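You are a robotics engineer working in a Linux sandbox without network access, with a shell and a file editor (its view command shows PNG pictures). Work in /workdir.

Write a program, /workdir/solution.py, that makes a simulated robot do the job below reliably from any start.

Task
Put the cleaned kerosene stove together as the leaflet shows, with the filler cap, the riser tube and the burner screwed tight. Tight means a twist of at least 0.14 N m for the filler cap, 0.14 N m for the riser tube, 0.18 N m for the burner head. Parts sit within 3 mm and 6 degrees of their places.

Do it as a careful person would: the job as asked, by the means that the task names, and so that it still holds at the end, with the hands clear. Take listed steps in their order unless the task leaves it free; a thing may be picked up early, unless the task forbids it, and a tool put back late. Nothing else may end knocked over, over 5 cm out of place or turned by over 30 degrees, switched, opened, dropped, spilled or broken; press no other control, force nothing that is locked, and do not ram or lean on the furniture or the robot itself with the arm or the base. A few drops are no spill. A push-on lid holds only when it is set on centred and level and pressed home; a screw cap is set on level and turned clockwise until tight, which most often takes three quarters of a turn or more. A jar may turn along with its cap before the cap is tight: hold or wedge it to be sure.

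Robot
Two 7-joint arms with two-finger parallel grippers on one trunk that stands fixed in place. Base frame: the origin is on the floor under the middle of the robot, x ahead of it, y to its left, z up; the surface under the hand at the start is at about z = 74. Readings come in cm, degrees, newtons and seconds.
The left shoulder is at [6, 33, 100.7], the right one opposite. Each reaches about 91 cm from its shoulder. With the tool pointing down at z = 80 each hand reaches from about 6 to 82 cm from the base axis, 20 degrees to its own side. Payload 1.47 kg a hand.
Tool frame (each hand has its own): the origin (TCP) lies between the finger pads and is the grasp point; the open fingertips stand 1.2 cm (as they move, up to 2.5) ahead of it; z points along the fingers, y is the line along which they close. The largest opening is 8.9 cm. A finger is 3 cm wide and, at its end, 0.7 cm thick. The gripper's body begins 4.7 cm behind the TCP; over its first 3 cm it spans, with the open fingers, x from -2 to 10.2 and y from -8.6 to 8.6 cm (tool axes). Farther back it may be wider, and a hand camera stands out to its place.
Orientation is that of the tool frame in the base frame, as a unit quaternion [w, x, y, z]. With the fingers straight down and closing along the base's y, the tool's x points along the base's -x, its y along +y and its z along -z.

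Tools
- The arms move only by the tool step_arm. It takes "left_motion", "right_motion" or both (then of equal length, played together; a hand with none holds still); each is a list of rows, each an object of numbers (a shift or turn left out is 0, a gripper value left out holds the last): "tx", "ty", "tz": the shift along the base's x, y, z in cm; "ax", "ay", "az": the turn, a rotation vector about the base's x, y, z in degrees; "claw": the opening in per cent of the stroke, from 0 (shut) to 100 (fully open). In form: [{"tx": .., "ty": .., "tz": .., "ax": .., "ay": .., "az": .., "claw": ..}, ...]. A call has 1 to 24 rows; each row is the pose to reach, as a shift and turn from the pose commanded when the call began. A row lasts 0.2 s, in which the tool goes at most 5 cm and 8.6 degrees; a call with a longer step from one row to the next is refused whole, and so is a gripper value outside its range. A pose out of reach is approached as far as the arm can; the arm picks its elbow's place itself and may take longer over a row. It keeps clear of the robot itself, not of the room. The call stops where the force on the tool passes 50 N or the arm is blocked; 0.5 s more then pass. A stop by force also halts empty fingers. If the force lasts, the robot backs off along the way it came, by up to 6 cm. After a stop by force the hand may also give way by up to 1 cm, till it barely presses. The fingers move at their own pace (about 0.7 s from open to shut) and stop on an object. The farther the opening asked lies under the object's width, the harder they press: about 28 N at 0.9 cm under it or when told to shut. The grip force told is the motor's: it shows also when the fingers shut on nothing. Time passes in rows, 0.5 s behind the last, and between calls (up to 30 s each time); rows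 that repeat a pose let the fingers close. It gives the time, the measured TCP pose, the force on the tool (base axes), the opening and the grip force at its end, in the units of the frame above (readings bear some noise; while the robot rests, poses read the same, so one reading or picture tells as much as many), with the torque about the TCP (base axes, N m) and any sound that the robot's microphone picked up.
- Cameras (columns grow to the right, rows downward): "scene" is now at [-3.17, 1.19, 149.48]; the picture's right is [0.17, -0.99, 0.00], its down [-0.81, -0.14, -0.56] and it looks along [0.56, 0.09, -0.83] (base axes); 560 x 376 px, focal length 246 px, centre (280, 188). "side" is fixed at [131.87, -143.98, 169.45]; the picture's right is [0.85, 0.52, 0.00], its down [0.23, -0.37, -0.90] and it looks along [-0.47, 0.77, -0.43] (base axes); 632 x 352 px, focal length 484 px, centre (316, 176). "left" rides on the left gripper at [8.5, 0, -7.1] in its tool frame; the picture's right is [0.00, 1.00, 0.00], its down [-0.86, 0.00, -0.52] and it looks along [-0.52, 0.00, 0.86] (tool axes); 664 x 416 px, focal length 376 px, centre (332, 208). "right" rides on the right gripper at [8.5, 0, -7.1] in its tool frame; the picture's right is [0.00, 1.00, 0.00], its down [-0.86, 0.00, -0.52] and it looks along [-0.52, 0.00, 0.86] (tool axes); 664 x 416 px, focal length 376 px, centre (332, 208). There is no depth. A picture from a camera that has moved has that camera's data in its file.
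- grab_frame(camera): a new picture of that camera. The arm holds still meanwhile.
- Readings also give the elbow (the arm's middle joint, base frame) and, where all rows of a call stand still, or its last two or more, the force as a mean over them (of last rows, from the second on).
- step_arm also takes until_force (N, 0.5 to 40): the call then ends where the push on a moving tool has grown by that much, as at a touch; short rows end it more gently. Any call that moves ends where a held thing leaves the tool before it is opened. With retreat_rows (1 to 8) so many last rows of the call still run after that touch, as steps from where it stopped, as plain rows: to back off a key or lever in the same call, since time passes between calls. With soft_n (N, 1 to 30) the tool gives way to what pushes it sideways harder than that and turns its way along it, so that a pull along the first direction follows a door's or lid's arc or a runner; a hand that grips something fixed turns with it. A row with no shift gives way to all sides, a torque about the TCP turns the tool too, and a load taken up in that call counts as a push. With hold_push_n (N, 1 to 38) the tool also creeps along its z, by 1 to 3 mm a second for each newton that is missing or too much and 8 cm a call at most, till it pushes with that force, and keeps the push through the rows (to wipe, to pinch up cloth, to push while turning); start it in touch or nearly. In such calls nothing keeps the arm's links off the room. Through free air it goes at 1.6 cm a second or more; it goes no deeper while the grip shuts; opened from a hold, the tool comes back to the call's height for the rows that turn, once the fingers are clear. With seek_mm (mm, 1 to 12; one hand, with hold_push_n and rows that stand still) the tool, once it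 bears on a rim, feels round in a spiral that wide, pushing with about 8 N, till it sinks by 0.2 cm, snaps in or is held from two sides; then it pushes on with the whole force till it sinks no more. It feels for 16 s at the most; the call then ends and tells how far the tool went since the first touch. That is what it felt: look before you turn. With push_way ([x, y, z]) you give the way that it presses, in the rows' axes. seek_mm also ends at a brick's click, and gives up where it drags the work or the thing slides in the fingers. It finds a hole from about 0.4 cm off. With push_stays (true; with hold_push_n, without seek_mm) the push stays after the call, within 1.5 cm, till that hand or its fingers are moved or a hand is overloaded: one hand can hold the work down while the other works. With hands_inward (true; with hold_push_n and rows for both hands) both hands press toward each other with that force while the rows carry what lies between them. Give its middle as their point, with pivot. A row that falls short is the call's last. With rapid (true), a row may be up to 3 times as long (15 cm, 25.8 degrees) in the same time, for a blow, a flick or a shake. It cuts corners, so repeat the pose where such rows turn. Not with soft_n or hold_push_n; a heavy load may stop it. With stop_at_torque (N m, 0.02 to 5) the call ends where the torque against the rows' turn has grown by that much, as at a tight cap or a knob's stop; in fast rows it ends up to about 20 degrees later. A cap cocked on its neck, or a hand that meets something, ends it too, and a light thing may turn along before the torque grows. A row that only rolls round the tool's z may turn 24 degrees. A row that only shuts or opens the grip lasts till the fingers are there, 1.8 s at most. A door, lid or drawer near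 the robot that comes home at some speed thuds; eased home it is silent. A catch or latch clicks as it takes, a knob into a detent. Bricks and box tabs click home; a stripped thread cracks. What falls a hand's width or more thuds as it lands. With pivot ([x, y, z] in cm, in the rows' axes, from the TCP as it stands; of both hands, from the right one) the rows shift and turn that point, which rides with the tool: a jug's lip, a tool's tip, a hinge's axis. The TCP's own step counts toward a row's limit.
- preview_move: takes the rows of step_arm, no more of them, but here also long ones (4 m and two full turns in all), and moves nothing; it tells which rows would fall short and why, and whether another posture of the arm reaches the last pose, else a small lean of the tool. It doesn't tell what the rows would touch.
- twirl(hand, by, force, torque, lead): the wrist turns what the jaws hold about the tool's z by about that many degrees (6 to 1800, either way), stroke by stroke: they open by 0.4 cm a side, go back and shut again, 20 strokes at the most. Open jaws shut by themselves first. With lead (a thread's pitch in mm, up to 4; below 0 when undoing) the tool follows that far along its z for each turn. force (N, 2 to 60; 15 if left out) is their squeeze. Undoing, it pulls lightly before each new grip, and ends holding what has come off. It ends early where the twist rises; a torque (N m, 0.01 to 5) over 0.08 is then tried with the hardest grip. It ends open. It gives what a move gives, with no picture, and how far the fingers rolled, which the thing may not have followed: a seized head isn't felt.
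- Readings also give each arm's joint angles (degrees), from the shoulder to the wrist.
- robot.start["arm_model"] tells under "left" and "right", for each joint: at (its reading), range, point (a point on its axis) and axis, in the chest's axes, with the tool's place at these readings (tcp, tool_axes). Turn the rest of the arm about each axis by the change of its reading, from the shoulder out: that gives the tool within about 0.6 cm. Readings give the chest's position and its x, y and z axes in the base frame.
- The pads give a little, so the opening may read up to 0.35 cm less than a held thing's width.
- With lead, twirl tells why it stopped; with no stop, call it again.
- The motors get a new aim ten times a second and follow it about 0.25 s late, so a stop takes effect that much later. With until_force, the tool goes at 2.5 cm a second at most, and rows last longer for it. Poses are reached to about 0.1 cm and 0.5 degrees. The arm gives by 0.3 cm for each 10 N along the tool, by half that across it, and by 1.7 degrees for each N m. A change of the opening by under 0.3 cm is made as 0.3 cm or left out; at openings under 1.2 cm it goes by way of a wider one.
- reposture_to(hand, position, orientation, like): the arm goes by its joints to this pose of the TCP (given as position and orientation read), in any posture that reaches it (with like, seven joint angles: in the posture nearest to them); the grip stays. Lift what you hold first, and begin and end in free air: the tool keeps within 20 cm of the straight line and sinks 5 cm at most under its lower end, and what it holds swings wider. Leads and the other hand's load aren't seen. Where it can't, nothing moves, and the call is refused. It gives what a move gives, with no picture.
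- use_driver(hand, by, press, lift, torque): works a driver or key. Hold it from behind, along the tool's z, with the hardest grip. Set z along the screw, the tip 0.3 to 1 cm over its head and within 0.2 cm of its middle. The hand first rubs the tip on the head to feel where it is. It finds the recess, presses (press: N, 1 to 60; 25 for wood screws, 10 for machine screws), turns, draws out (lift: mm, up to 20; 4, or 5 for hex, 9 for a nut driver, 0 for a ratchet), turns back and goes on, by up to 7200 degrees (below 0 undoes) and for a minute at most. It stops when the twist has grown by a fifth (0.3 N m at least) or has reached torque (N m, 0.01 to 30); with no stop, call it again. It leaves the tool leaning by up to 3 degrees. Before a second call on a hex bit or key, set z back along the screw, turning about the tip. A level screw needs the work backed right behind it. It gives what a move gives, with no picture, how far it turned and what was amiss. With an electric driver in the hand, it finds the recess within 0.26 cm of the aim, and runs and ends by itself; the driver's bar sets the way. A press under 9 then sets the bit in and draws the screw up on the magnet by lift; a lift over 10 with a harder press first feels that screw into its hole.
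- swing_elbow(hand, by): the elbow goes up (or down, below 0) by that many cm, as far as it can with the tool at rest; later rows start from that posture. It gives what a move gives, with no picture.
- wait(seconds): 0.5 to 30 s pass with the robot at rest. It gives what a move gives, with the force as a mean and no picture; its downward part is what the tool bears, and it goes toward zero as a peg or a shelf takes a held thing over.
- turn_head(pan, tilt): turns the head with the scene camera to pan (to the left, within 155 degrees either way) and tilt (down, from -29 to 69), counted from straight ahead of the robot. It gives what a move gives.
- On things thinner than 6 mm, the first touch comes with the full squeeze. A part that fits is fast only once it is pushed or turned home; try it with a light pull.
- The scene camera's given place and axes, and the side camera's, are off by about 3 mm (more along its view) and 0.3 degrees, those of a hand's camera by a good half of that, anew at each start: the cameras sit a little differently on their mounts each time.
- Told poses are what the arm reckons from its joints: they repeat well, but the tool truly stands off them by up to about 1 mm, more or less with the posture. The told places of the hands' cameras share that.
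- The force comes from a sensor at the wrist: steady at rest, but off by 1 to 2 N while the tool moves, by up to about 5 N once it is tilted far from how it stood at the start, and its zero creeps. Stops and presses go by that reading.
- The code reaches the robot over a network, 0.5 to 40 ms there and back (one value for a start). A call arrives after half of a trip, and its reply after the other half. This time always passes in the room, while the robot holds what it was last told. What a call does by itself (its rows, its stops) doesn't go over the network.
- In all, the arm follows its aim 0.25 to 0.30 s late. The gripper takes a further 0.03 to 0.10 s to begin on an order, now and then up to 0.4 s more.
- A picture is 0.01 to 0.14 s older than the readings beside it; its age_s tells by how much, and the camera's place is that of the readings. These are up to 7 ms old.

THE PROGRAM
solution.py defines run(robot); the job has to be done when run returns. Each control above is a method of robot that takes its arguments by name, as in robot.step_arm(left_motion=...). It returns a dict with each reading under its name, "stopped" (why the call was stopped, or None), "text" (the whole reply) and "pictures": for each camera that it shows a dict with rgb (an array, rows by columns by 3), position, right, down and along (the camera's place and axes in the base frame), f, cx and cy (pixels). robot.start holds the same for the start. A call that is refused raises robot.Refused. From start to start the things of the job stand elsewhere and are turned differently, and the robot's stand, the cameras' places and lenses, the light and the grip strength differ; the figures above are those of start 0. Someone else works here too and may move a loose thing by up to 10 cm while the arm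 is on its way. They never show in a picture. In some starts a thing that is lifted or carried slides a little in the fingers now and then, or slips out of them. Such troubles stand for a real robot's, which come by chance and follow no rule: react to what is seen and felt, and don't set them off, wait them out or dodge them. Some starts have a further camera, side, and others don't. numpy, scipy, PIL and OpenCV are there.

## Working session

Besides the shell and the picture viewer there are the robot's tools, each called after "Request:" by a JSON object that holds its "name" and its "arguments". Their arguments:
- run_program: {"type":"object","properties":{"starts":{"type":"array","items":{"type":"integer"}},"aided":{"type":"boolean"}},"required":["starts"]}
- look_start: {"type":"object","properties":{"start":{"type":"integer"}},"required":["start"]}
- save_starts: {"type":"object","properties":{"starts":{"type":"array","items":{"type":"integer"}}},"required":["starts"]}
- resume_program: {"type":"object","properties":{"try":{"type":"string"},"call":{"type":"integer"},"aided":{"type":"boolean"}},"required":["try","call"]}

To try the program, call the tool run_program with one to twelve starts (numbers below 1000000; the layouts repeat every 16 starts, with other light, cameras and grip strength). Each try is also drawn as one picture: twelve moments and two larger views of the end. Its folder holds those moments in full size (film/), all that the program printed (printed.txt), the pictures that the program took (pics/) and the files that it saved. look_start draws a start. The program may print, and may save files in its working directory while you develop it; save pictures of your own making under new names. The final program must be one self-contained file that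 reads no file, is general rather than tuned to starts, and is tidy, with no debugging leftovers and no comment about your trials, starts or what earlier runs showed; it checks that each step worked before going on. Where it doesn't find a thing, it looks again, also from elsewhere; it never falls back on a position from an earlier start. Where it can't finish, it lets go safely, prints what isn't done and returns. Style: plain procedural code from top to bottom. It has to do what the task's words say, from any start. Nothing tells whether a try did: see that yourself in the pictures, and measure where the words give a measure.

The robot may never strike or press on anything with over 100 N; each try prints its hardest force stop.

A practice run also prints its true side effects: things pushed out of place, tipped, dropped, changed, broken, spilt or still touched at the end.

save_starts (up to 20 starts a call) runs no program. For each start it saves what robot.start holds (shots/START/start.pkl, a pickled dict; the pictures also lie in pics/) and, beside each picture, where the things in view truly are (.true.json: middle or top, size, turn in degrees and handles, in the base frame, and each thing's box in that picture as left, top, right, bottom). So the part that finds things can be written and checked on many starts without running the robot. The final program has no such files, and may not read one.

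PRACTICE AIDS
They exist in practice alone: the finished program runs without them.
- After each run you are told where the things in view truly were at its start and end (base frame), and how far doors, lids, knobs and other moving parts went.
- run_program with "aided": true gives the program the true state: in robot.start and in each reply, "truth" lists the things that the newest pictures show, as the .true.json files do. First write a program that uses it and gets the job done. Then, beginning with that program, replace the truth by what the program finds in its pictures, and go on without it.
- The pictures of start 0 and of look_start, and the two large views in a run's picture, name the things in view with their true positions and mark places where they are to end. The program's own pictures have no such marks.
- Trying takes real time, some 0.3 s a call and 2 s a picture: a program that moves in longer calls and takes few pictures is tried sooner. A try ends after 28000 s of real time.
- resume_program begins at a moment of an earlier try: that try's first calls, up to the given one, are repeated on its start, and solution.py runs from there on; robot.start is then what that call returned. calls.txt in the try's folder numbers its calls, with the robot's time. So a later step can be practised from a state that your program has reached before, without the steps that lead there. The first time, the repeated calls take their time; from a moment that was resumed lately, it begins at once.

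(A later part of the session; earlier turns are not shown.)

```bash
cd /workdir && cat src/30_fit.py src/35_search.py
```

```text
# ------------------------------------------------------- fitting shapes to edges
# A view is a picture with its camera's pose 'T' and with the shapes that may
# hide something in it, 'hiders', as (mesh, pose) pairs.


def project(view, points):
    """Pixels and depths of points."""
    c = (np.asarray(points, float) - view['T'][:3, 3]) @ view['T'][:3, :3]
    depth = np.maximum(c[..., 2], 0.5)
    return view['f'] * c[..., :2] / depth[..., None] + view['centre'], depth


def rays(view, pixels):
    d = (np.asarray(pixels, float) - view['centre']) / view['f']
    return np.concatenate([d, np.ones_like(d[..., :1])], -1) @ view['T'][:3, :3].T


def on_level(view, pixels, z):
    """Where the rays through pixels meet the height z."""
    d, eye = rays(view, pixels), view['T'][:3, 3]
    return eye + d * ((z - eye[2]) / np.minimum(d[..., 2:], -1e-3))


def inside(view, pixels, margin=2):
    h, w = view['rgb'].shape[:2]
    return ((pixels >= margin) & (pixels <= np.array([w, h]) - 1 - margin)).all(-1)


def sample(image, pixels):
    u = np.asarray(pixels, np.float32)
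    flat = u.reshape(len(u), -1, 2)
    out = cv2.remap(image, flat, None, cv2.INTER_LINEAR, borderMode=cv2.BORDER_REPLICATE)
    return out.reshape(u.shape[:-1] + image.shape[2:])


def facing(view, shape, T):
    eye = apply(np.linalg.inv(T), view['T'][:3, 3])
    return ((eye - shape['V'][shape['F'][:, 0]]) * shape['N']).sum(1) > 0


def covered(view, shapes, pixels, depth):
    """Which of the pixels show one of the shapes nearer than the given depth."""
    hit = np.zeros(len(pixels), bool)
    for shape, T in shapes if len(pixels) else ():
        u, d = project(view, apply(T, shape['V']))
        F = shape['F'][facing(view, shape, T)]
        F = F[(u[F].max(1) > pixels.min(0)).all(1) & (u[F].min(1) < pixels.max(0)).all(1) & (d[F].min(1) > 0.5)]
        corners = np.dstack([u[F], np.ones(F.shape)])
        solid = np.abs(np.linalg.det(corners)) > 1e-4
        if solid.any():
            inverse = np.linalg.inv(corners[solid]).transpose(2, 1, 0).astype(np.float32)
            weights = np.c_[pixels, np.ones(len(pixels))].astype(np.float32) @ inverse
            i, j = np.nonzero(weights.min(0) > -1e-4)
            nearness = (weights[:, i, j].T / d[F[solid]][j]).sum(1)
            hit[i[nearness * np.broadcast_to(depth, hit.shape)[i] > 1]] = True
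    return hit


def outline(view, shape, T, spacing=3.0, rim=False):
    """Points on the shape's visible edges, or on its silhouette alone (rim).

    Returns their own coordinates, their pixels, the outward normals, and which lie on a contour.
    """
    front = facing(view, shape, T)
    E = shape['E']
    contour = front[E[:, 2]] != front[E[:, 3]]
    use = contour | (shape['sharp'] & front[E[:, 2]] & (not rim))
    E, contour = E[use], contour[use]
    E = np.where(front[E[:, 2:3]], E, E[:, [1, 0, 3, 2]])
    u, _ = project(view, apply(T, shape['V']))
    along = u[E[:, 1]] - u[E[:, 0]]
    length = np.linalg.norm(along, axis=1) + 1e-9
    ends = np.cumsum(length)
    at = np.arange(spacing / 2, ends[-1], max(spacing, ends[-1] / 1500))
    k = np.searchsorted(ends, at)
    back = ((ends[k] - at) / length[k])[:, None]
    own = shape['V'][E[k, 0]] * back + shape['V'][E[k, 1]] * (1 - back)
    normal = along[k, ::-1] * [-1, 1] / length[k, None]
    pixels, depth = project(view, apply(T, own))
    seen = inside(view, pixels, 3)
    seen[seen] = ~covered(view, [(shape, T)], (pixels + 0.3 * normal * contour[k, None])[seen], depth[seen] - 0.12)
    if rim:
        seen[seen] = ~covered(view, [(shape, T)], (pixels + 1.5 * normal)[seen], 1e3)
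    for side in (-2, 2):
        seen[seen] = ~covered(view, view['hiders'], (pixels + side * normal)[seen], depth[seen])
    return own[seen], pixels[seen], normal[seen], contour[k][seen]


def edge_peaks(view, pixels, normal, reach):
    """Offsets and strengths (0 to 1) of the picture's edges across each point."""
    s = np.arange(-reach - 1, reach + 1.01, 0.5)
    line = pixels[:, None] + normal[:, None] * s[:, None]
    side = normal[:, None, ::-1] * [-1, 1]
    strip = sum(sample(view['rgb'], line + k * side) for k in (-1, 0, 1)) / 3
    step = strip[:, 2:] - strip[:, :-2]
    grey = step.mean(2, keepdims=True)
    slope = np.sqrt(grey[..., 0] ** 2 + ((step - grey) ** 2).sum(2))
    a, b, c = slope[:, :-2], slope[:, 1:-1], slope[:, 2:]
    peak = (b > a) & (b >= c)
    offset = s[2:-2] + np.where(peak, 0.25 * (a - c) / np.minimum(a - 2 * b + c, -1e-6), 0)
    contrast = (b / (3.0 + 0.05 * strip[:, 2:-2].mean(2))) ** 2
    return offset, peak * contrast / (1 + contrast) * np.sqrt(b / (b.max(1, keepdims=True) + 1e-6))


def fit(shape, T, views, spread, reach=(6, 3, 2), prior=None, rim=False):
    """Moves the shape (if None, each view's own) onto the edges in the views.

    spread says how far it may be from the prior pose: cm along and degrees about
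    that pose's own axes. Returns the pose and the share of its edges that are seen.
    """
    prior = T if prior is None else prior
    stiffness = np.diag(1 / np.r_[spread[:3], np.radians(spread[3:])] ** 2)
    support = 0.0
    for far in reach:
        found = []
        for view in views:
            own, pixels, normal, contour = outline(view, shape or view['shape'], T, rim=rim)
            if len(own):
                found.append((view, own, pixels, normal, np.where(contour, 1, 0.5), *edge_peaks(view, pixels, normal, far)))
        if not found:
            return T, 0.0
        for width in np.geomspace(far * 0.6, max(far * 0.2, 0.6), 6):
            away = np.r_[(T[:3, 3] - prior[:3, 3]) @ prior[:3, :3], np.radians(rotvec(prior[:3, :3].T @ T[:3, :3]))]
            A, b, agree, total = stiffness.copy(), -stiffness @ away, 0.0, 0.0
            for view, own, pixels, normal, weight, offset, strength in found:
                P = apply(T, own)
                u, depth = project(view, P)
                miss = offset - ((u - pixels) * normal).sum(1)[:, None]
                w = strength * np.exp(-0.5 * (miss / width) ** 2)
                mass = w.sum(1)
                g = np.c_[view['f'] * normal, -((u - view['centre']) * normal).sum(1)] / depth[:, None]
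                g = g @ view['T'][:3, :3].T
                J = np.c_[g @ prior[:3, :3], np.cross(P - T[:3, 3], g) @ prior[:3, :3]]
                trust = 0.2 * weight / (mass + 0.25)
                A += J.T @ (J * (trust * mass)[:, None])
                b += J.T @ (trust * (w * miss).sum(1))
                agree, total = agree + weight @ w.max(1), total + weight.sum()
            d = np.linalg.solve(A, b)
            T = frame(cv2.Rodrigues(prior[:3, :3] @ d[3:])[0] @ T[:3, :3], T[:3, 3] + prior[:3, :3] @ d[:3])
            support = agree / max(total, 20)
    return T, support

# ------------------------------------------------------------ searching for things

BRASS, DARK, RED, GREY, PLAIN = 2, 3, 4, 5, 6
TONES = {'pan ring': DARK, 'flame cap': DARK, 'flame ring': None, 'leg': None, 'pump plunger': RED, 'board': GREY, 'rack': GREY}
LEVEL = ('tank body', 'tank fittings', 'rack blocks', *PLATES)
INVERTIBLE = ('filler cap', 'pump plunger', 'spirit cup', 'burner head', 'flame cap')
TEMPLATES = {}


def middle(name):
    V = SHAPES[name]['V']
    return (V.min(0) + V.max(0)) / 2


def rests(name):
    """The rotations in which a thing can rest on a flat top, but for its heading."""
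    if name in PROFILES and name not in LEVEL:
        half = np.array(PROFILES[name], float)
        hull = cv2.convexHull(np.float32(np.r_[half, half * [-1, 1]]))[:, 0]
        sides = np.roll(hull, -1, 0) - hull
        tilts = {round(abs(heading(side))) for side in sides if np.linalg.norm(side) > 1.1} | {180}
        return [rot(Y, tilt) for tilt in sorted(tilts) if tilt < 170 or name in INVERTIBLE]
    return [rot(X, 90), rot(X, -90)] if name == 'leg' else [np.eye(3)]


def template(name, R):
    """For the thing turned by R and seen from above: 40 points on its silhouette and 24 on any of its edges.

    Each comes with its outward normal, about the thing's middle and in its own axes.
    """
    eye = frame(R.T @ rot(X, 180), middle(name) + R.T @ Z * 40)
    view = {'T': eye, 'f': 800, 'centre': np.array([500, 500]), 'rgb': np.empty((1000, 1000, 0)), 'hiders': []}
    points = []
    for rim, count in ((True, 40), (False, 24)):
        own, pixels, normal, _ = outline(view, SHAPES[name], np.eye(4), rim=rim)
        order = np.argsort(np.arctan2(*(pixels - 500).T))
        pick = order[np.arange(count) * len(order) // count]
        points.append(np.stack([own[pick] - middle(name), normal[pick] @ eye[:3, :2].T]))
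    return np.concatenate(points, 1).astype(np.float32)


def brass(rgb):
    """How surely each pixel is yellowish, or so bright that it has no colour left."""
    r, g, b = np.moveaxis(rgb, -1, 0)
    yellow = np.minimum(((r - b) / (r + b + 10) - 0.12) / 0.15, ((g - b) / (np.abs(r - b) + 5) - 0.2) / 0.2)
    return np.clip(np.maximum(yellow, (rgb.min(-1) - 215) / 20), 0, 1)


def silhouettes(view, shapes):
    mask = np.zeros(view['rgb'].shape[:2], np.uint8)
    for shape, T in shapes:
        for corners in project(view, apply(T, shape['V']))[0][shape['F']]:
            cv2.fillConvexPoly(mask, np.int32(np.clip(corners, -9999, 9999)), 1)
    return mask


def cues(view, blur):
    """For each pixel: the direction of its edge (two numbers), its four tones and whether it is in plain view."""
    if ('cues', blur) not in view:
        light = np.log(view['rgb'] + 12)
        gx, gy = (cv2.Sobel(light, -1, k, 1 - k, scale=1 / 8) for k in (1, 0))
        xx, yy, xy = (gx * gx).sum(2), (gy * gy).sum(2), (gx * gy).sum(2)
        edges = np.dstack([xx - yy, 2 * xy]) / (xx + yy + 0.004)[..., None]
        red = np.clip(3 * (light[..., 0] + light[..., 2] - 2 * light[..., 1]) - 1, 0, 1)
        grey = np.clip(4 * (light[..., 0] - light[..., 2]), -9, 0.5)
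        maps = np.dstack([edges * (1 + blur / 3), brass(view['rgb']), -2.5 * light.mean(2), red, grey])
        maps = cv2.GaussianBlur(maps, (0, 0), blur)
        plain = cv2.erode(1 - silhouettes(view, view['hiders']), np.ones((7, 7)), borderValue=0)
        view['cues', blur] = np.dstack([maps, plain]).reshape(-1, 7)
    return view['cues', blur]


def cues_at(view, blur, u):
    """The cues at pixels, which are given as columns and rows."""
    h, w = view['rgb'].shape[:2]
    return cues(view, blur).take(np.clip(u[1] + 0.5, 0, h - 1).astype(int) * w + np.clip(u[0] + 0.5, 0, w - 1).astype(int), 0)


def templates(name, rotations, eye):
    """The template for each of many poses, and its rotation; eye points from each to the camera."""
    if name not in TEMPLATES:
        turned = [rot(Y, -a) for a in range(0, 181, 10)] if name in PROFILES else rests(name)
        TEMPLATES[name] = np.array([template(name, R) for R in turned])
    if name not in PROFILES:
        return np.argmax(rotations[:, 2] @ np.array([rest[2] for rest in rests(name)]).T, 1), rotations
    axis = rotations[:, :, 2]
    side = np.cross(axis, eye) + 1e-6
    sine = np.linalg.norm(side, axis=1)
    side /= sine[:, None]
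    slant = np.degrees(np.arctan2(sine, (axis * eye).sum(1)))
    return np.round(slant / 10).astype(int), np.stack([np.cross(side, axis), side, axis], 2)


def likeness(name, views, centres, rotations, blur, step=1):
    """How well the views show the thing at each of many poses of its middle; about 1 at best."""
    total, seen = np.zeros((2, len(centres)))
    tone, rim = TONES.get(name, BRASS), 40 // step
    for view in views:
        some = inside(view, project(view, centres)[0], -12 * np.abs(SHAPES[name]['V'][:, :2]).max())
        eye = view['T'][:3, 3] - centres[some]
        which, R = templates(name, rotations[some], eye)
        own = TEMPLATES[name][:, :, ::step][which]
        points, normals = (own @ np.float32(R.transpose(0, 2, 1) @ view['T'][:3, :3])[:, None]).transpose(1, 3, 0, 2)
        points = points - np.float32(eye @ view['T'][:3, :3]).T[:, :, None]
        slope = points[:2] / np.maximum(points[2], 0.5)
        n = normals[:2] - slope * normals[2]
        n /= np.sqrt(n[0] ** 2 + n[1] ** 2 + 1e-9)
        u = slope * np.float32(view['f']) + np.float32(view['centre'])[:, None, None]
        on = cues_at(view, blur, u)
        within, beyond = (cues_at(view, blur, (u + side * (1 + blur) * n)[..., :rim]) for side in (-1, 1))
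        score = ((on[..., 0] * (n[0] ** 2 - n[1] ** 2) + on[..., 1] * 2 * n[0] * n[1]) * on[..., PLAIN]).mean(1)
        if tone:
            contrast = (np.clip(within[..., tone] - beyond[..., tone], -1, 1) * on[:, :rim, PLAIN]).mean(1)
            score = 0.6 * score + (0.4 * contrast if tone != RED else np.minimum(contrast, 0.25))
        if tone in (DARK, None):
            score -= 0.5 * (within[..., BRASS] * on[:, :rim, PLAIN]).mean(1)
        total[some] += score
        seen[some] += on[..., PLAIN].mean(1)
    return total / (np.maximum(seen, min(0.8 * len(views), 1.5)) + 0.1 * min(len(views), 2))


def promising(name, views, spots):
    """The spots where the views show the thing's colour."""
    tone = TONES.get(name, BRASS)
    if tone not in (BRASS, RED) or name == 'rack blocks':
        return spots
    shown = np.zeros(len(spots), bool)
    for height in (1.5, 3, 7):
        there = np.array([cues_at(view, 3, project(view, np.c_[spots, np.full(len(spots), TABLE + height)])[0].T) for view in views])
        shown |= (there[..., tone] * there[..., PLAIN]).sum(0) > 0.25 * there[..., PLAIN].sum(0)
    if not shown.any():
        return spots
    return spots[cKDTree(spots[shown]).query(spots, distance_upper_bound=5)[0] < (4 if tone == RED else 1)]


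def ground(points):
    """The height of the table, or of the plate on it, under each point."""
    height = np.full(points.shape[:-1], TABLE)
    for name, (low, high) in PLATES.items():
        if name in POSES:
            own = apply(np.linalg.inv(POSES[name]), points)
            height[(own[..., 0] > low[0]) & (own[..., 0] < high[0]) & (own[..., 1] > low[1]) & (own[..., 1] < high[1])] += PLATE
    return height


def resting(name, centres, rotations):
    """The heights at which the middle of a thing so placed and turned touches the ground."""
    if name in LEVEL:
        return np.full(len(centres), TABLE + middle(name)[2])
    points = (POINTS[name][::1 + len(POINTS[name]) // 500] - middle(name)) @ rotations.transpose(0, 2, 1)
    return (ground(points + centres[:, None]) - points[..., 2]).max(1) + PLATE * (name == 'pan ring')


def laid(name, spot, R):
    """The pose of a thing that rests, turned by R, with its middle over the spot."""
    centre = np.r_[spot, 0.0]
    centre[2] = resting(kind(name), centre[None], R[None])[0]
    return frame(R, centre - R @ middle(kind(name)))


def search(name, views, spots, count=12):
    """The likeliest poses of a thing that rests near one of the spots (x, y), the best first, with their likeness."""
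    size = np.ptp(SHAPES[name]['V'], axis=0).max()
    spots = promising(name, views, spots)
    if size > 30:
        spots = spots[np.unique(np.round(spots / 1.5), axis=0, return_index=True)[1]]
    centres = np.c_[spots, np.zeros(len(spots))]
    floor = TABLE if name in LEVEL else ground(centres)
    found = []
    for rest in rests(name):
        centres[:, 2] = floor + resting(name, np.zeros((1, 3)), rest[None]) - TABLE
        round_ = name in PROFILES and abs(rest[2, 2]) > 0.99
        for yaw in np.arange(0, 360, 360 if round_ else 30 if size < 10 else 8):
            R = rot(Z, yaw) @ rest
            score = likeness(name, views, centres, np.broadcast_to(R, (len(spots), 3, 3)), 6 if size > 30 else 3, 2)
            found += [(score[i], centres[i].copy(), R) for i in np.argsort(-score)[:40]]
    seeds = []
    for score, centre, R in sorted(found, key=lambda f: -f[0]):
        if len(seeds) < count and all(np.linalg.norm(centre - c) > 1.5 or angle(R[:, 2], S[:, 2]) > 35 for c, S in seeds):
            seeds.append((centre, R))
    best = []
    for T, score in sorted((anneal(name, views, *seed, size) for seed in seeds), key=lambda f: -f[1]):
        if all(distance(T, other)[0] > 0.5 or angle(T[:3, 2], other[:3, 2]) > 12 for other, _ in best):
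            best.append((T, score))
    return best


def anneal(name, views, centre, R, size):
    """Climbs to the likeliest low resting pose near the given one by trying ever smaller changes."""
    chance = np.random.default_rng(0)
    lean = 0 if name in LEVEL else 0.8 / size
    for width, blur in ((1, 3), (1, 3), (0.7, 2), (0.5, 2), (0.5, 1), (0.35, 1), (0.25, 1), (0.15, 1)):
        change = chance.normal(0, width, (200, 6)) * [0.5, 0.5, 0, lean, lean, 1.2 / size]
        change[:80, 3:5], change[0] = 0, 0
        centres, rotations = centre + change[:, :3], Rotation.from_rotvec(change[:, 3:]).as_matrix() @ R
        centres[:, 2] = resting(name, centres, rotations)
        score = likeness(name, views, centres, rotations, blur)
        best = np.argmax(score - 0.4 * centres[:, 2])
        centre, R = centres[best], rotations[best]
    return frame(R, centre - R @ middle(name)), score[best]


def refine(name, T, views, reach=(4, 2.5, 2)):
    """Fits the pose of a resting thing from a close guess; where the ground is even, it lies flat on it."""
    spread = np.array([0.5, 0.5, 0.5, 5, 5, 5.0])
    floor = ground(apply(T, POINTS[name]))
    if name in ('tank', *PLATES):
        T, spread = frame(rot(Z, heading(T[:3, 0])), [*T[:2, 3], TABLE]), [0.5, 0.5, 0.08, 0.15, 0.15, 4]
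    elif abs(T[2, 2]) > 0.98 and np.ptp(floor[apply(T, POINTS[name])[:, 2] < T[2, 3] + 9]) == 0 or abs(T[2, 2]) > 0.995:
        T = laid(name, apply(T, middle(name))[:2], swing(T[:3, 2], Z * T[2, 2]) @ T[:3, :3])
        spread = [0.5, 0.5, 0.08, 0.7, 0.7, 5]
    return fit(SHAPES[name], T, views, spread, reach)


def candidates(name, views, spots):
    """Fitted poses of a thing that rests near one of the spots, the best first, each with its merit."""
    guesses = search({'tank': 'tank body', 'rack': 'rack blocks'}.get(name, name), views, spots)
    if name == 'tank':
        rotations = np.array([rot(Z, yaw) for yaw in range(0, 360, 2)])
        centres = guesses[0][0][:3, 3] + rotations @ middle('tank fittings')
        score = likeness('tank fittings', views, centres, rotations, 2)
        peaks = np.nonzero(score == ndimage.maximum_filter1d(score, 15, mode='wrap'))[0]
        guesses = [anneal('tank fittings', views, centres[i], rotations[i], 18) for i in sorted(peaks, key=lambda i: -score[i])[:3]]
    elif name in PLATES:
        both = [T @ turn(Z, half) for T, _ in guesses[:2] for half in (0, 180)]
        guesses = sorted((anneal(name, views, apply(T, middle(name)), T[:3, :3], 30) for T in both), key=lambda f: -f[1])
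    found = []
    for T, score in guesses[:5]:
        if score > 0.7 * guesses[0][1]:
            T, support = refine(name, T, views)
            found.append((T, (score + support) / 2 - 0.06 * (T[2, 2] < -0.9)))
    return sorted(found, key=lambda f: -f[1])
```

```bash
cd /workdir && cat src/40_arms.py src/45_camera.py src/50_travel.py
```

```text
# ---------------------------------------------------------------------- arms

HANDS = ('left', 'right')
CAMERA_AXES = Rotation.from_matrix(np.array([[0, 1, 0], [-0.8563, 0, -0.5165], [-0.5165, 0, 0.8563]]).T).as_matrix()
SHOULDERS = {'left': np.array([6, 33, 100.7]), 'right': np.array([6, -33, 100.7])}
STROKE = 8.89


def other(hand):
    return HANDS[1 - HANDS.index(hand)]


class Trouble(Exception):
    """A step did not work out; the message says which."""


def call(control, **arguments):
    """Works one of the robot's controls and checks that the hands still hold their loads."""
    STATE['now'] = getattr(STATE['robot'], control)(**arguments)
    for hand in HANDS:
        name = STATE[hand]['load']
        if name and gap(hand) < STATE[hand]['held at'] - min(0.45, 0.6 * STATE[hand]['held at']):
            STATE[hand]['load'] = None
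            POSES[name] = laid(name, tool(hand)[:2, 3], rests(kind(name))[0])
            raise Trouble('the %s slipped out of the fingers' % name)
    return STATE['now']


def reading(hand, what):
    return np.array(STATE['now'][hand + '_' + what], float)


def gap(hand):
    return float(reading(hand, 'finger_gap'))


def told_pose(hand):
    return frame(Rotation.from_quat(np.roll(reading(hand, 'orientation'), -1)).as_matrix(), reading(hand, 'position'))


def tool(hand):
    """The tool's pose, in the same reckoning as the hand's last picture."""
    return STATE[hand]['bias'] @ told_pose(hand)


def pointing_down(azimuth, p=(0, 0, 0)):
    """The tool pose with the fingers straight down and the camera toward the azimuth."""
    return frame(rot(Z, azimuth) @ rot(X, 180), p)


def forward(hand, q):
    """The tool's pose, the joints' axes and points on them, for the joint angles q."""
    model = STATE['robot'].start['arm_model'][hand]
    R, t = np.eye(3), np.array(STATE['robot'].start['chest position'])
    axes, points = np.array(model['axis']), np.array(model['point'])
    for i, change in enumerate(np.radians(q - np.array(model['at']))):
        after = R @ cv2.Rodrigues(axes[i] * change)[0]
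        at = R @ points[i] + t
        R, t = after, at - after @ points[i]
        axes[i], points[i] = R @ axes[i], at
    return frame(R @ np.array(model['tool_axes']).T, R @ model['tcp'] + t), axes, points


def limits(hand):
    return np.array(STATE['robot'].start['arm_model'][hand]['range']).T


def inverse(hand, T, q, relax=25, spare=4):
    """Joint angles near q that reach T, eased toward a plain posture; None if there are none."""
    low, high = limits(hand)
    q = np.array(q, float)
    for i in range(relax + 12):
        now, axes, points = forward(hand, q)
        error = np.r_[(T[:3, 3] - now[:3, 3]) / 30, cv2.Rodrigues(T[:3, :3] @ now[:3, :3].T)[0].ravel()]
        if i >= relax and np.linalg.norm(error) < 2e-3:
            return q if (q > low + spare).all() and (q < high - spare).all() else None
        J = np.r_[np.cross(axes, now[:3, 3] - points).T / 30, axes.T]
        solve = J.T @ np.linalg.inv(J @ J.T + 1e-3 * np.eye(6))
        step = solve @ error
        if i < relax:
            pull = np.maximum(low + 30 - q, 0) - np.maximum(q - high + 30, 0) - q * [0, 0, 0.3, 0, 0.05, 0, 0]
            step += (np.eye(7) - solve @ J) @ np.radians(pull)
        q += np.degrees(step * min(1, 0.5 / (np.abs(step).max() + 1e-9)))
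        if i < relax:
            q[4::2] = (q[4::2] + 180) % 360 - 180
    return None


def posture(hand, T):
    """Plain elbow-up joint angles for the tool pose T, or None."""
    side = 1 if hand == 'right' else -1
    wrist = apply(T, [0, 0, -24]) - SHOULDERS[hand]
    if np.linalg.norm(wrist) > 80:
        return None
    toward = heading(wrist)
    upright = swing(T[:3, 2], -Z) @ T[:3, 0]
    roll = (side * (toward - heading(upright)) + 180) % 360 - 180
    q = inverse(hand, T, [side * toward, -10, 0, 120, 0, 70, roll])
    if q is None or abs(q[4]) < 115:
        return q
    flipped = inverse(hand, T, [*q[:4], q[4] - 180 * np.sign(q[4]), -q[5], q[6] - 180 * np.sign(q[6])])
    return q if flipped is None else flipped


def between(A, B, share):
    R = Rotation.from_rotvec(rotvec(B[:3, :3] @ A[:3, :3].T) * share, degrees=True).as_matrix()
    return frame(R @ A[:3, :3], A[:3, 3] + share * (B[:3, 3] - A[:3, 3]))


def distance(A, B):
    """The shift and the turn from one pose to another."""
    return np.linalg.norm(A[:3, 3] - B[:3, 3]), np.linalg.norm(rotvec(B[:3, :3] @ A[:3, :3].T))


def row(move=(0, 0, 0), spin=(0, 0, 0), opening=None):
    values = dict(zip(('tx', 'ty', 'tz', 'ax', 'ay', 'az'), map(float, np.r_[move, spin])))
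    if opening is not None:
        values['claw'] = float(np.clip(100 * opening / STROKE, 0, 100))
    return values


def ordered(hand):
    """The pose that the next rows count from: the one that the tool was last sent to, if it is there."""
    off, turned = distance(STATE[hand]['sent'], told_pose(hand))
    return STATE[hand]['sent'] if off < 0.15 and turned < 0.6 else told_pose(hand)


def play(hand, rows, **options):
    start, last = ordered(hand), list(rows[-1].values())
    reply = call('step_arm', **{hand + '_motion': rows}, **options)
    end = frame(cv2.Rodrigues(np.radians(last[3:6]))[0] @ start[:3, :3], start[:3, 3] + last[:3])
    STATE[hand]['sent'] = told_pose(hand) if reply['stopped'] else end
    return reply


def move(hand, T, pace=2.5, opening=None, **options):
    """Moves the tool straight to T at pace cm a row. Returns why it did not get there, or None."""
    start = STATE[hand]['bias'] @ ordered(hand)
    way, spin = T[:3, 3] - start[:3, 3], rotvec(T[:3, :3] @ start[:3, :3].T)
    count = int(max(1, np.linalg.norm(way) / pace + 0.99, np.linalg.norm(spin) / 7 + 0.99))
    shares = np.r_[0, np.arange(1, count + 1) / count, 1]
    if pace > 1 and count > 1:
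        shares = np.r_[0, np.arange(0.4, count) / count, 1, 1]
    for k in range(0, len(shares) - 1, 24):
        reply = play(hand, [row(way * s, spin * s, opening) for s in shares[k + 1:k + 25] - shares[k]], **options)
        if reply['stopped']:
            return reply['stopped']
    return 'it fell short' if distance(tool(hand), T)[0] > 1 else None


def set_gap(hand, opening):
    play(hand, [row(opening=opening)] * 2)

# ------------------------------------------------------------------- cameras

TOLD_MOUNT = {'left': frame(CAMERA_AXES, (8.53, 0, -7.12)), 'right': frame(CAMERA_AXES, (8.53, 0, -6.95))}


def look(hand):
    """Takes a picture with the hand's camera."""
    picture = STATE['robot'].grab_frame(camera=hand)['pictures'][hand]
    axes = Rotation.from_matrix(np.array([picture['right'], picture['down'], picture['along']]).T).as_matrix()
    T = frame(axes, picture['position']) @ np.linalg.inv(TOLD_MOUNT[hand])
    STATE[hand]['bias'] = T @ np.linalg.inv(told_pose(hand))
    rgb = cv2.GaussianBlur(picture['rgb'].astype(np.float32), (0, 0), 0.6)
    hiders = [(finger_shape(gap(hand)), T), (knuckle_shape(gap(hand)), T)]
    if STATE[hand]['load']:
        hiders.append((SHAPES[kind(STATE[hand]['load'])], T @ STATE[hand]['grip']))
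    return {'rgb': rgb, 'T': T @ STATE[hand]['mount'], 'f': picture['f'], 'tool': T, 'hand': hand, 'hiders': hiders,
            'centre': np.array([picture['cx'], picture['cy']]) - 0.5}


def calibrate(hand, views):
    """Finds how the camera sits on its mount from the fingers' outlines at several openings."""
    seen = [{**view, 'T': TOLD_MOUNT[hand], 'hiders': [(view['hiders'][1][0], np.eye(4))], 'shape': view['hiders'][0][0]} for view in views]
    centre = shift(TOLD_MOUNT[hand][:3, 3])
    for view in seen:
        view['shape'] = {**view['shape'], 'V': view['shape']['V'] - centre[:3, 3]}
    tries = [fit(None, centre @ shift(dx, 0, dz), seen, [0.25] * 3 + [0.17] * 3, (12, 7, 4, 2, 2), centre, True)
             for dx, dz in ((0, 0), (0.25, 0.25), (-0.25, -0.25))]
    T, support = max(tries, key=lambda t: t[1])
    STATE[hand]['mount'] = centre @ np.linalg.inv(T) @ TOLD_MOUNT[hand]
    for view in views:
        view['T'] = view['tool'] @ STATE[hand]['mount']
    return support


def camera_pose(hand, target, azimuth, slant, range_):
    """The tool pose that puts the camera range_ from the target, on the azimuth's side and slant from above it."""
    R = rot(Z, azimuth) @ rot(Y, slant - 31.1) @ rot(X, 180)
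    eye = np.asarray(target, float) - R @ CAMERA_AXES[:, 2] * range_
    return frame(R, eye - R @ TOLD_MOUNT[hand][:3, 3])

# -------------------------------------------------------------------- travel

NOTHING = np.array([[500.0, 0, 0]])
PARKED = {'left': pointing_down(-90, (24, 52, 112)), 'right': pointing_down(90, (24, -52, 112))}
MARGINS = np.array([0.1, 0.1, 0.15, 0.15, 0.4, 0.4, 0.8, 0.8, 0.8, 1.2])


def hand_points(T, opening):
    boxes = [np.mgrid[tuple(slice(a, b, 1j * (2 + (b - a) // 1.5)) for a, b in zip(*corners))] for corners in hand_boxes(opening)]
    return apply(T, np.vstack([grid.reshape(3, -1).T for grid in boxes]))


def arm_points(hand, q, opening):
    """Points on the hand and the arm for the joint angles q."""
    T, _, joints = forward(hand, q)
    line = np.vstack([np.linspace(joints[a], joints[b], n) for a, b, n in ((1, 3, 7), (3, 4, 10), (4, 6, 4))] +
                     [np.linspace(joints[1], joints[1] - 25 * Z, 6)])
    ball = [6 * unit(d) for d in np.mgrid[-1:2, -1:2, -1:2].reshape(3, -1).T]
    return np.r_[hand_points(T, opening), (line[:, None] + ball).reshape(-1, 3)]


def things(*but):
    """Points on all that is on the table, but for the named things."""
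    but = [*but, *(STATE[hand]['load'] for hand in HANDS)]
    return np.vstack([STATE['clutter']] + [apply(T, POINTS[kind(name)]) for name, T in POSES.items() if name not in but])


def obstacles(hand):
    """Points on what the hand must keep clear of."""
    return np.r_[things(), arm_points(other(hand), reading(other(hand), 'joint angles'), gap(other(hand)))]


def surroundings(hand, *but):
    """A search tree of what the hand must keep clear of once the other one is parked, but for the named things."""
    return cKDTree(np.r_[things(*but), arm_points(other(hand), posture(other(hand), PARKED[other(hand)]), STROKE)])


def clearance(T, opening, points):
    """How far the hand at T is from the points and the table, beyond a margin for each of its parts."""
    boxes = hand_boxes(opening)
    own = apply(np.linalg.inv(T), points)
    own = own[(np.abs(own - [0, 0, -12]) < [14, 13, 19]).all(1), None]
    apart = np.maximum(boxes[:, 0] - own, own - boxes[:, 1]).max(2).min(0, initial=4)
    above = T[2, 3] + np.minimum(boxes[:, 0] * T[2, :3], boxes[:, 1] * T[2, :3]).sum(1) - TABLE
    return (np.minimum(apart, above) - MARGINS).min()


def arm_clearance(hand, q, tree):
    """How far the forearm and the wrist are from the things, the table and the other shoulder."""
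    T, _, joints = forward(hand, q)
    forearm = np.r_[np.linspace(joints[3], joints[4], 8), np.linspace(joints[4], joints[6], 3)]
    shoulder = np.linalg.norm(np.r_[forearm, np.linspace(joints[6], T[:3, 3], 3)] - SHOULDERS[other(hand)] - 5 * Z, axis=1).min()
    return min(tree.query(forearm, distance_upper_bound=20)[0].min() - 7, forearm[:, 2].min() - TABLE - 7, shoulder - 20)


def mishaps(hand, T):
    """How often the hand has failed to get to a pose like T."""
    return sum(distance(T, P)[0] < 6.5 and distance(T, P)[1] < 20 for P in STATE[hand]['missed'])


def slack(name):
    """How far a part may slide in the fingers."""
    return 4.0 if name in LEGS else 1.0


def room_at(hand, T, opening, tree, sliding=False):
    """The clearance of the hand and its load, if asked also after a slide."""
    room, name = clearance(T, opening, tree.data), STATE[hand]['load']
    if name:
        points = apply(T @ STATE[hand]['grip'], POINTS[kind(name)][::4])
        points = np.r_[points, points - slack(name) * Z] if sliding else points
        room = min(room, tree.query(points, distance_upper_bound=4)[0].min(), points[:, 2].min() - TABLE)
    return room


def ease(hand, T, openings, tree):
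    """How well the hand can work at T, with room around and above it and the wrist far from its stops.

    None if it cannot.
    """
    if angle(T[:3, 2], -Z) > 82:
        return None
    room = min(clearance(T, opening, tree.data) for opening in openings)
    q = posture(hand, T) if room > 0 else None
    if q is None or arm_clearance(hand, q, tree) < 1:
        return None
    back = T @ shift(0, 0, -5)
    if posture(hand, back) is None or min(clearance(shift(0, 0, up) @ back, max(openings), tree.data) for up in (0, 5, 12)) < 0.9:
        return None
    rolled, stretched = (q[6] / 220) ** 4, (np.linalg.norm(T[:3, 3] - SHOULDERS[hand]) / 110) ** 4
    folded, straight_wrist = (max(q[3] - 155, 0) / 25) ** 2, max(30 - abs(q[5]), 0) / 60
    return min(room, 0.3) - rolled - stretched - folded - straight_wrist - (angle(T[:3, 2], -Z) / 120) ** 2 - 0.5 * mishaps(hand, T)


def room_between(hand, a, b, tree):
    """The least clearance of the arm, the hand and its load on the way between two postures; it gives up under 0.8.

    A way that swings wide or low has none, because the robot would take another.
    """
    steps = np.linspace(0, 1, int(np.abs(b - a) @ [0.5, 0.5, 0.4, 0.4, 0.2, 0.2, 0.1]) + 2)
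    line = np.linspace(forward(hand, a)[0][:3, 3], forward(hand, b)[0][:3, 3], 30)
    least = 9
    for share in np.concatenate([steps[k::4] for k in (2, 0, 1, 3)]):
        q = a + share * (b - a)
        T = forward(hand, q)[0]
        if np.linalg.norm(line - T[:3, 3], axis=1).min() > 18 or T[2, 3] < line[:, 2].min() - 4:
            return 0
        least = min(least, room_at(hand, T, gap(hand), tree, True), arm_clearance(hand, q, tree))
        if least < 0.8:
            break
    return least


def exits(hand, T, opening, tree, q=None):
    """Poses straight above T, and from a tight spot also aslant, as far as there is room and reach.

    Each comes with its posture, which follows on from q if that is given.
    """
    found, room = [], room_at(hand, T, opening, tree)
    aslant = [-T[:3, 2]] + [unit(rot(Z, a) @ X + 0.5 * Z) for a in range(0, 360, 60)]
    for way, lengths in [(Z, (0, 3, 6, 10, 15, 21, 28, 36))] + [(way, (1.5, 3, 5)) for way in aslant if room < 0.8]:
        for length in lengths:
            P = shift(length * way) @ T
            there = posture(hand, P) if q is None else inverse(hand, P, q, 0, 0) if length else q
            if there is None or room_at(hand, P, opening, tree) < min(room, 0.5) - 0.2:
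                break
            found.append((P, there))
    return found


def clear_ways(hand, T, opening, tree):
    """Yields ways to T that go up, across, perhaps by a point aside, and down, as lists of (pose, posture)."""
    start = tool(hand)
    halfway, across = between(start, T, 0.5), unit(np.cross(T[:3, 3] - start[:3, 3], Z))
    upright = frame(swing(halfway[:3, 2], -Z) @ halfway[:3, :3], halfway[:3, 3])
    vias = [shift(across * aside + Z * up) @ P for P in ([halfway, upright] if halfway[2, 2] > -0.95 else [halfway])
            for aside in (0, 10, -10, 20, -20) for up in (4, 12, 20, 28)]
    vias = [[]] + [[(P, q)] for P in vias for q in [posture(hand, P)] if q is not None]
    rises, falls = exits(hand, start, gap(hand), tree, reading(hand, 'joint angles')), exits(hand, T, opening, tree)
    ways = [[a, *via, b] for a in rises for via in vias for b in falls]
    lengths = [np.linalg.norm(np.diff([start[:3, 3], *(P[:3, 3] for P, _ in way), T[:3, 3]], axis=0), axis=1).sum() + 6 * len(way)
               for way in ways]
    rooms, narrow = {}, []
    for k in np.argsort(lengths):
        while narrow and lengths[k] > lengths[narrow[0]] + 30:
            yield ways[narrow.pop(0)]
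        room = 9
        for a, b in zip(ways[k], ways[k][1:]):
            if room >= 0.8 and (id(a), id(b)) not in rooms:
                rooms[id(a), id(b)] = room_between(hand, a[1], b[1], tree)
            room = min(room, rooms.get((id(a), id(b)), 0))
        if room >= 2:
            yield ways[k]
        elif room >= 0.8:
            narrow.append(k)
    yield from (ways[k] for k in narrow)


def jump(hand, T, q):
    """Takes the arm by its joints to T. Returns whether it got there."""
    told = np.linalg.inv(STATE[hand]['bias']) @ T
    try:
        call('reposture_to', hand=hand, position=told[:3, 3].tolist(), like=q.tolist(),
             orientation=np.roll(Rotation.from_matrix(told[:3, :3]).as_quat(), 1).tolist())
    except STATE['robot'].Refused:
        return False
    STATE[hand]['sent'] = told
    return distance(tool(hand), T)[0] < 1


def go(hand, T, opening=None):
    """Takes the tool to T over or round what is in the way, and sets the opening before it comes down."""
    tree = cKDTree(obstacles(hand))
    for attempt in range(5):
        way = next(islice(clear_ways(hand, T, opening or gap(hand), tree), attempt * 3, None), None)
        if way is None:
            break
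        if distance(tool(hand), way[0][0])[0] > 0.3:
            move(hand, way[0][0])
        if all(jump(hand, P, q) for P, q in way[1:]):
            if opening and abs(opening - gap(hand)) > 0.15:
                set_gap(hand, opening)
            if distance(tool(hand), T)[0] < 0.3 or not move(hand, T):
                return
            break
    STATE[hand]['missed'].append(T)
    raise Trouble('the %s hand did not get through' % hand)


def park(hand):
    if distance(tool(hand), PARKED[hand])[0] > 3:
        go(hand, PARKED[hand])


def engage(hand):
    """Makes room for the hand by putting the other one aside."""
    park(other(hand))
    STATE['engaged'] = hand
```

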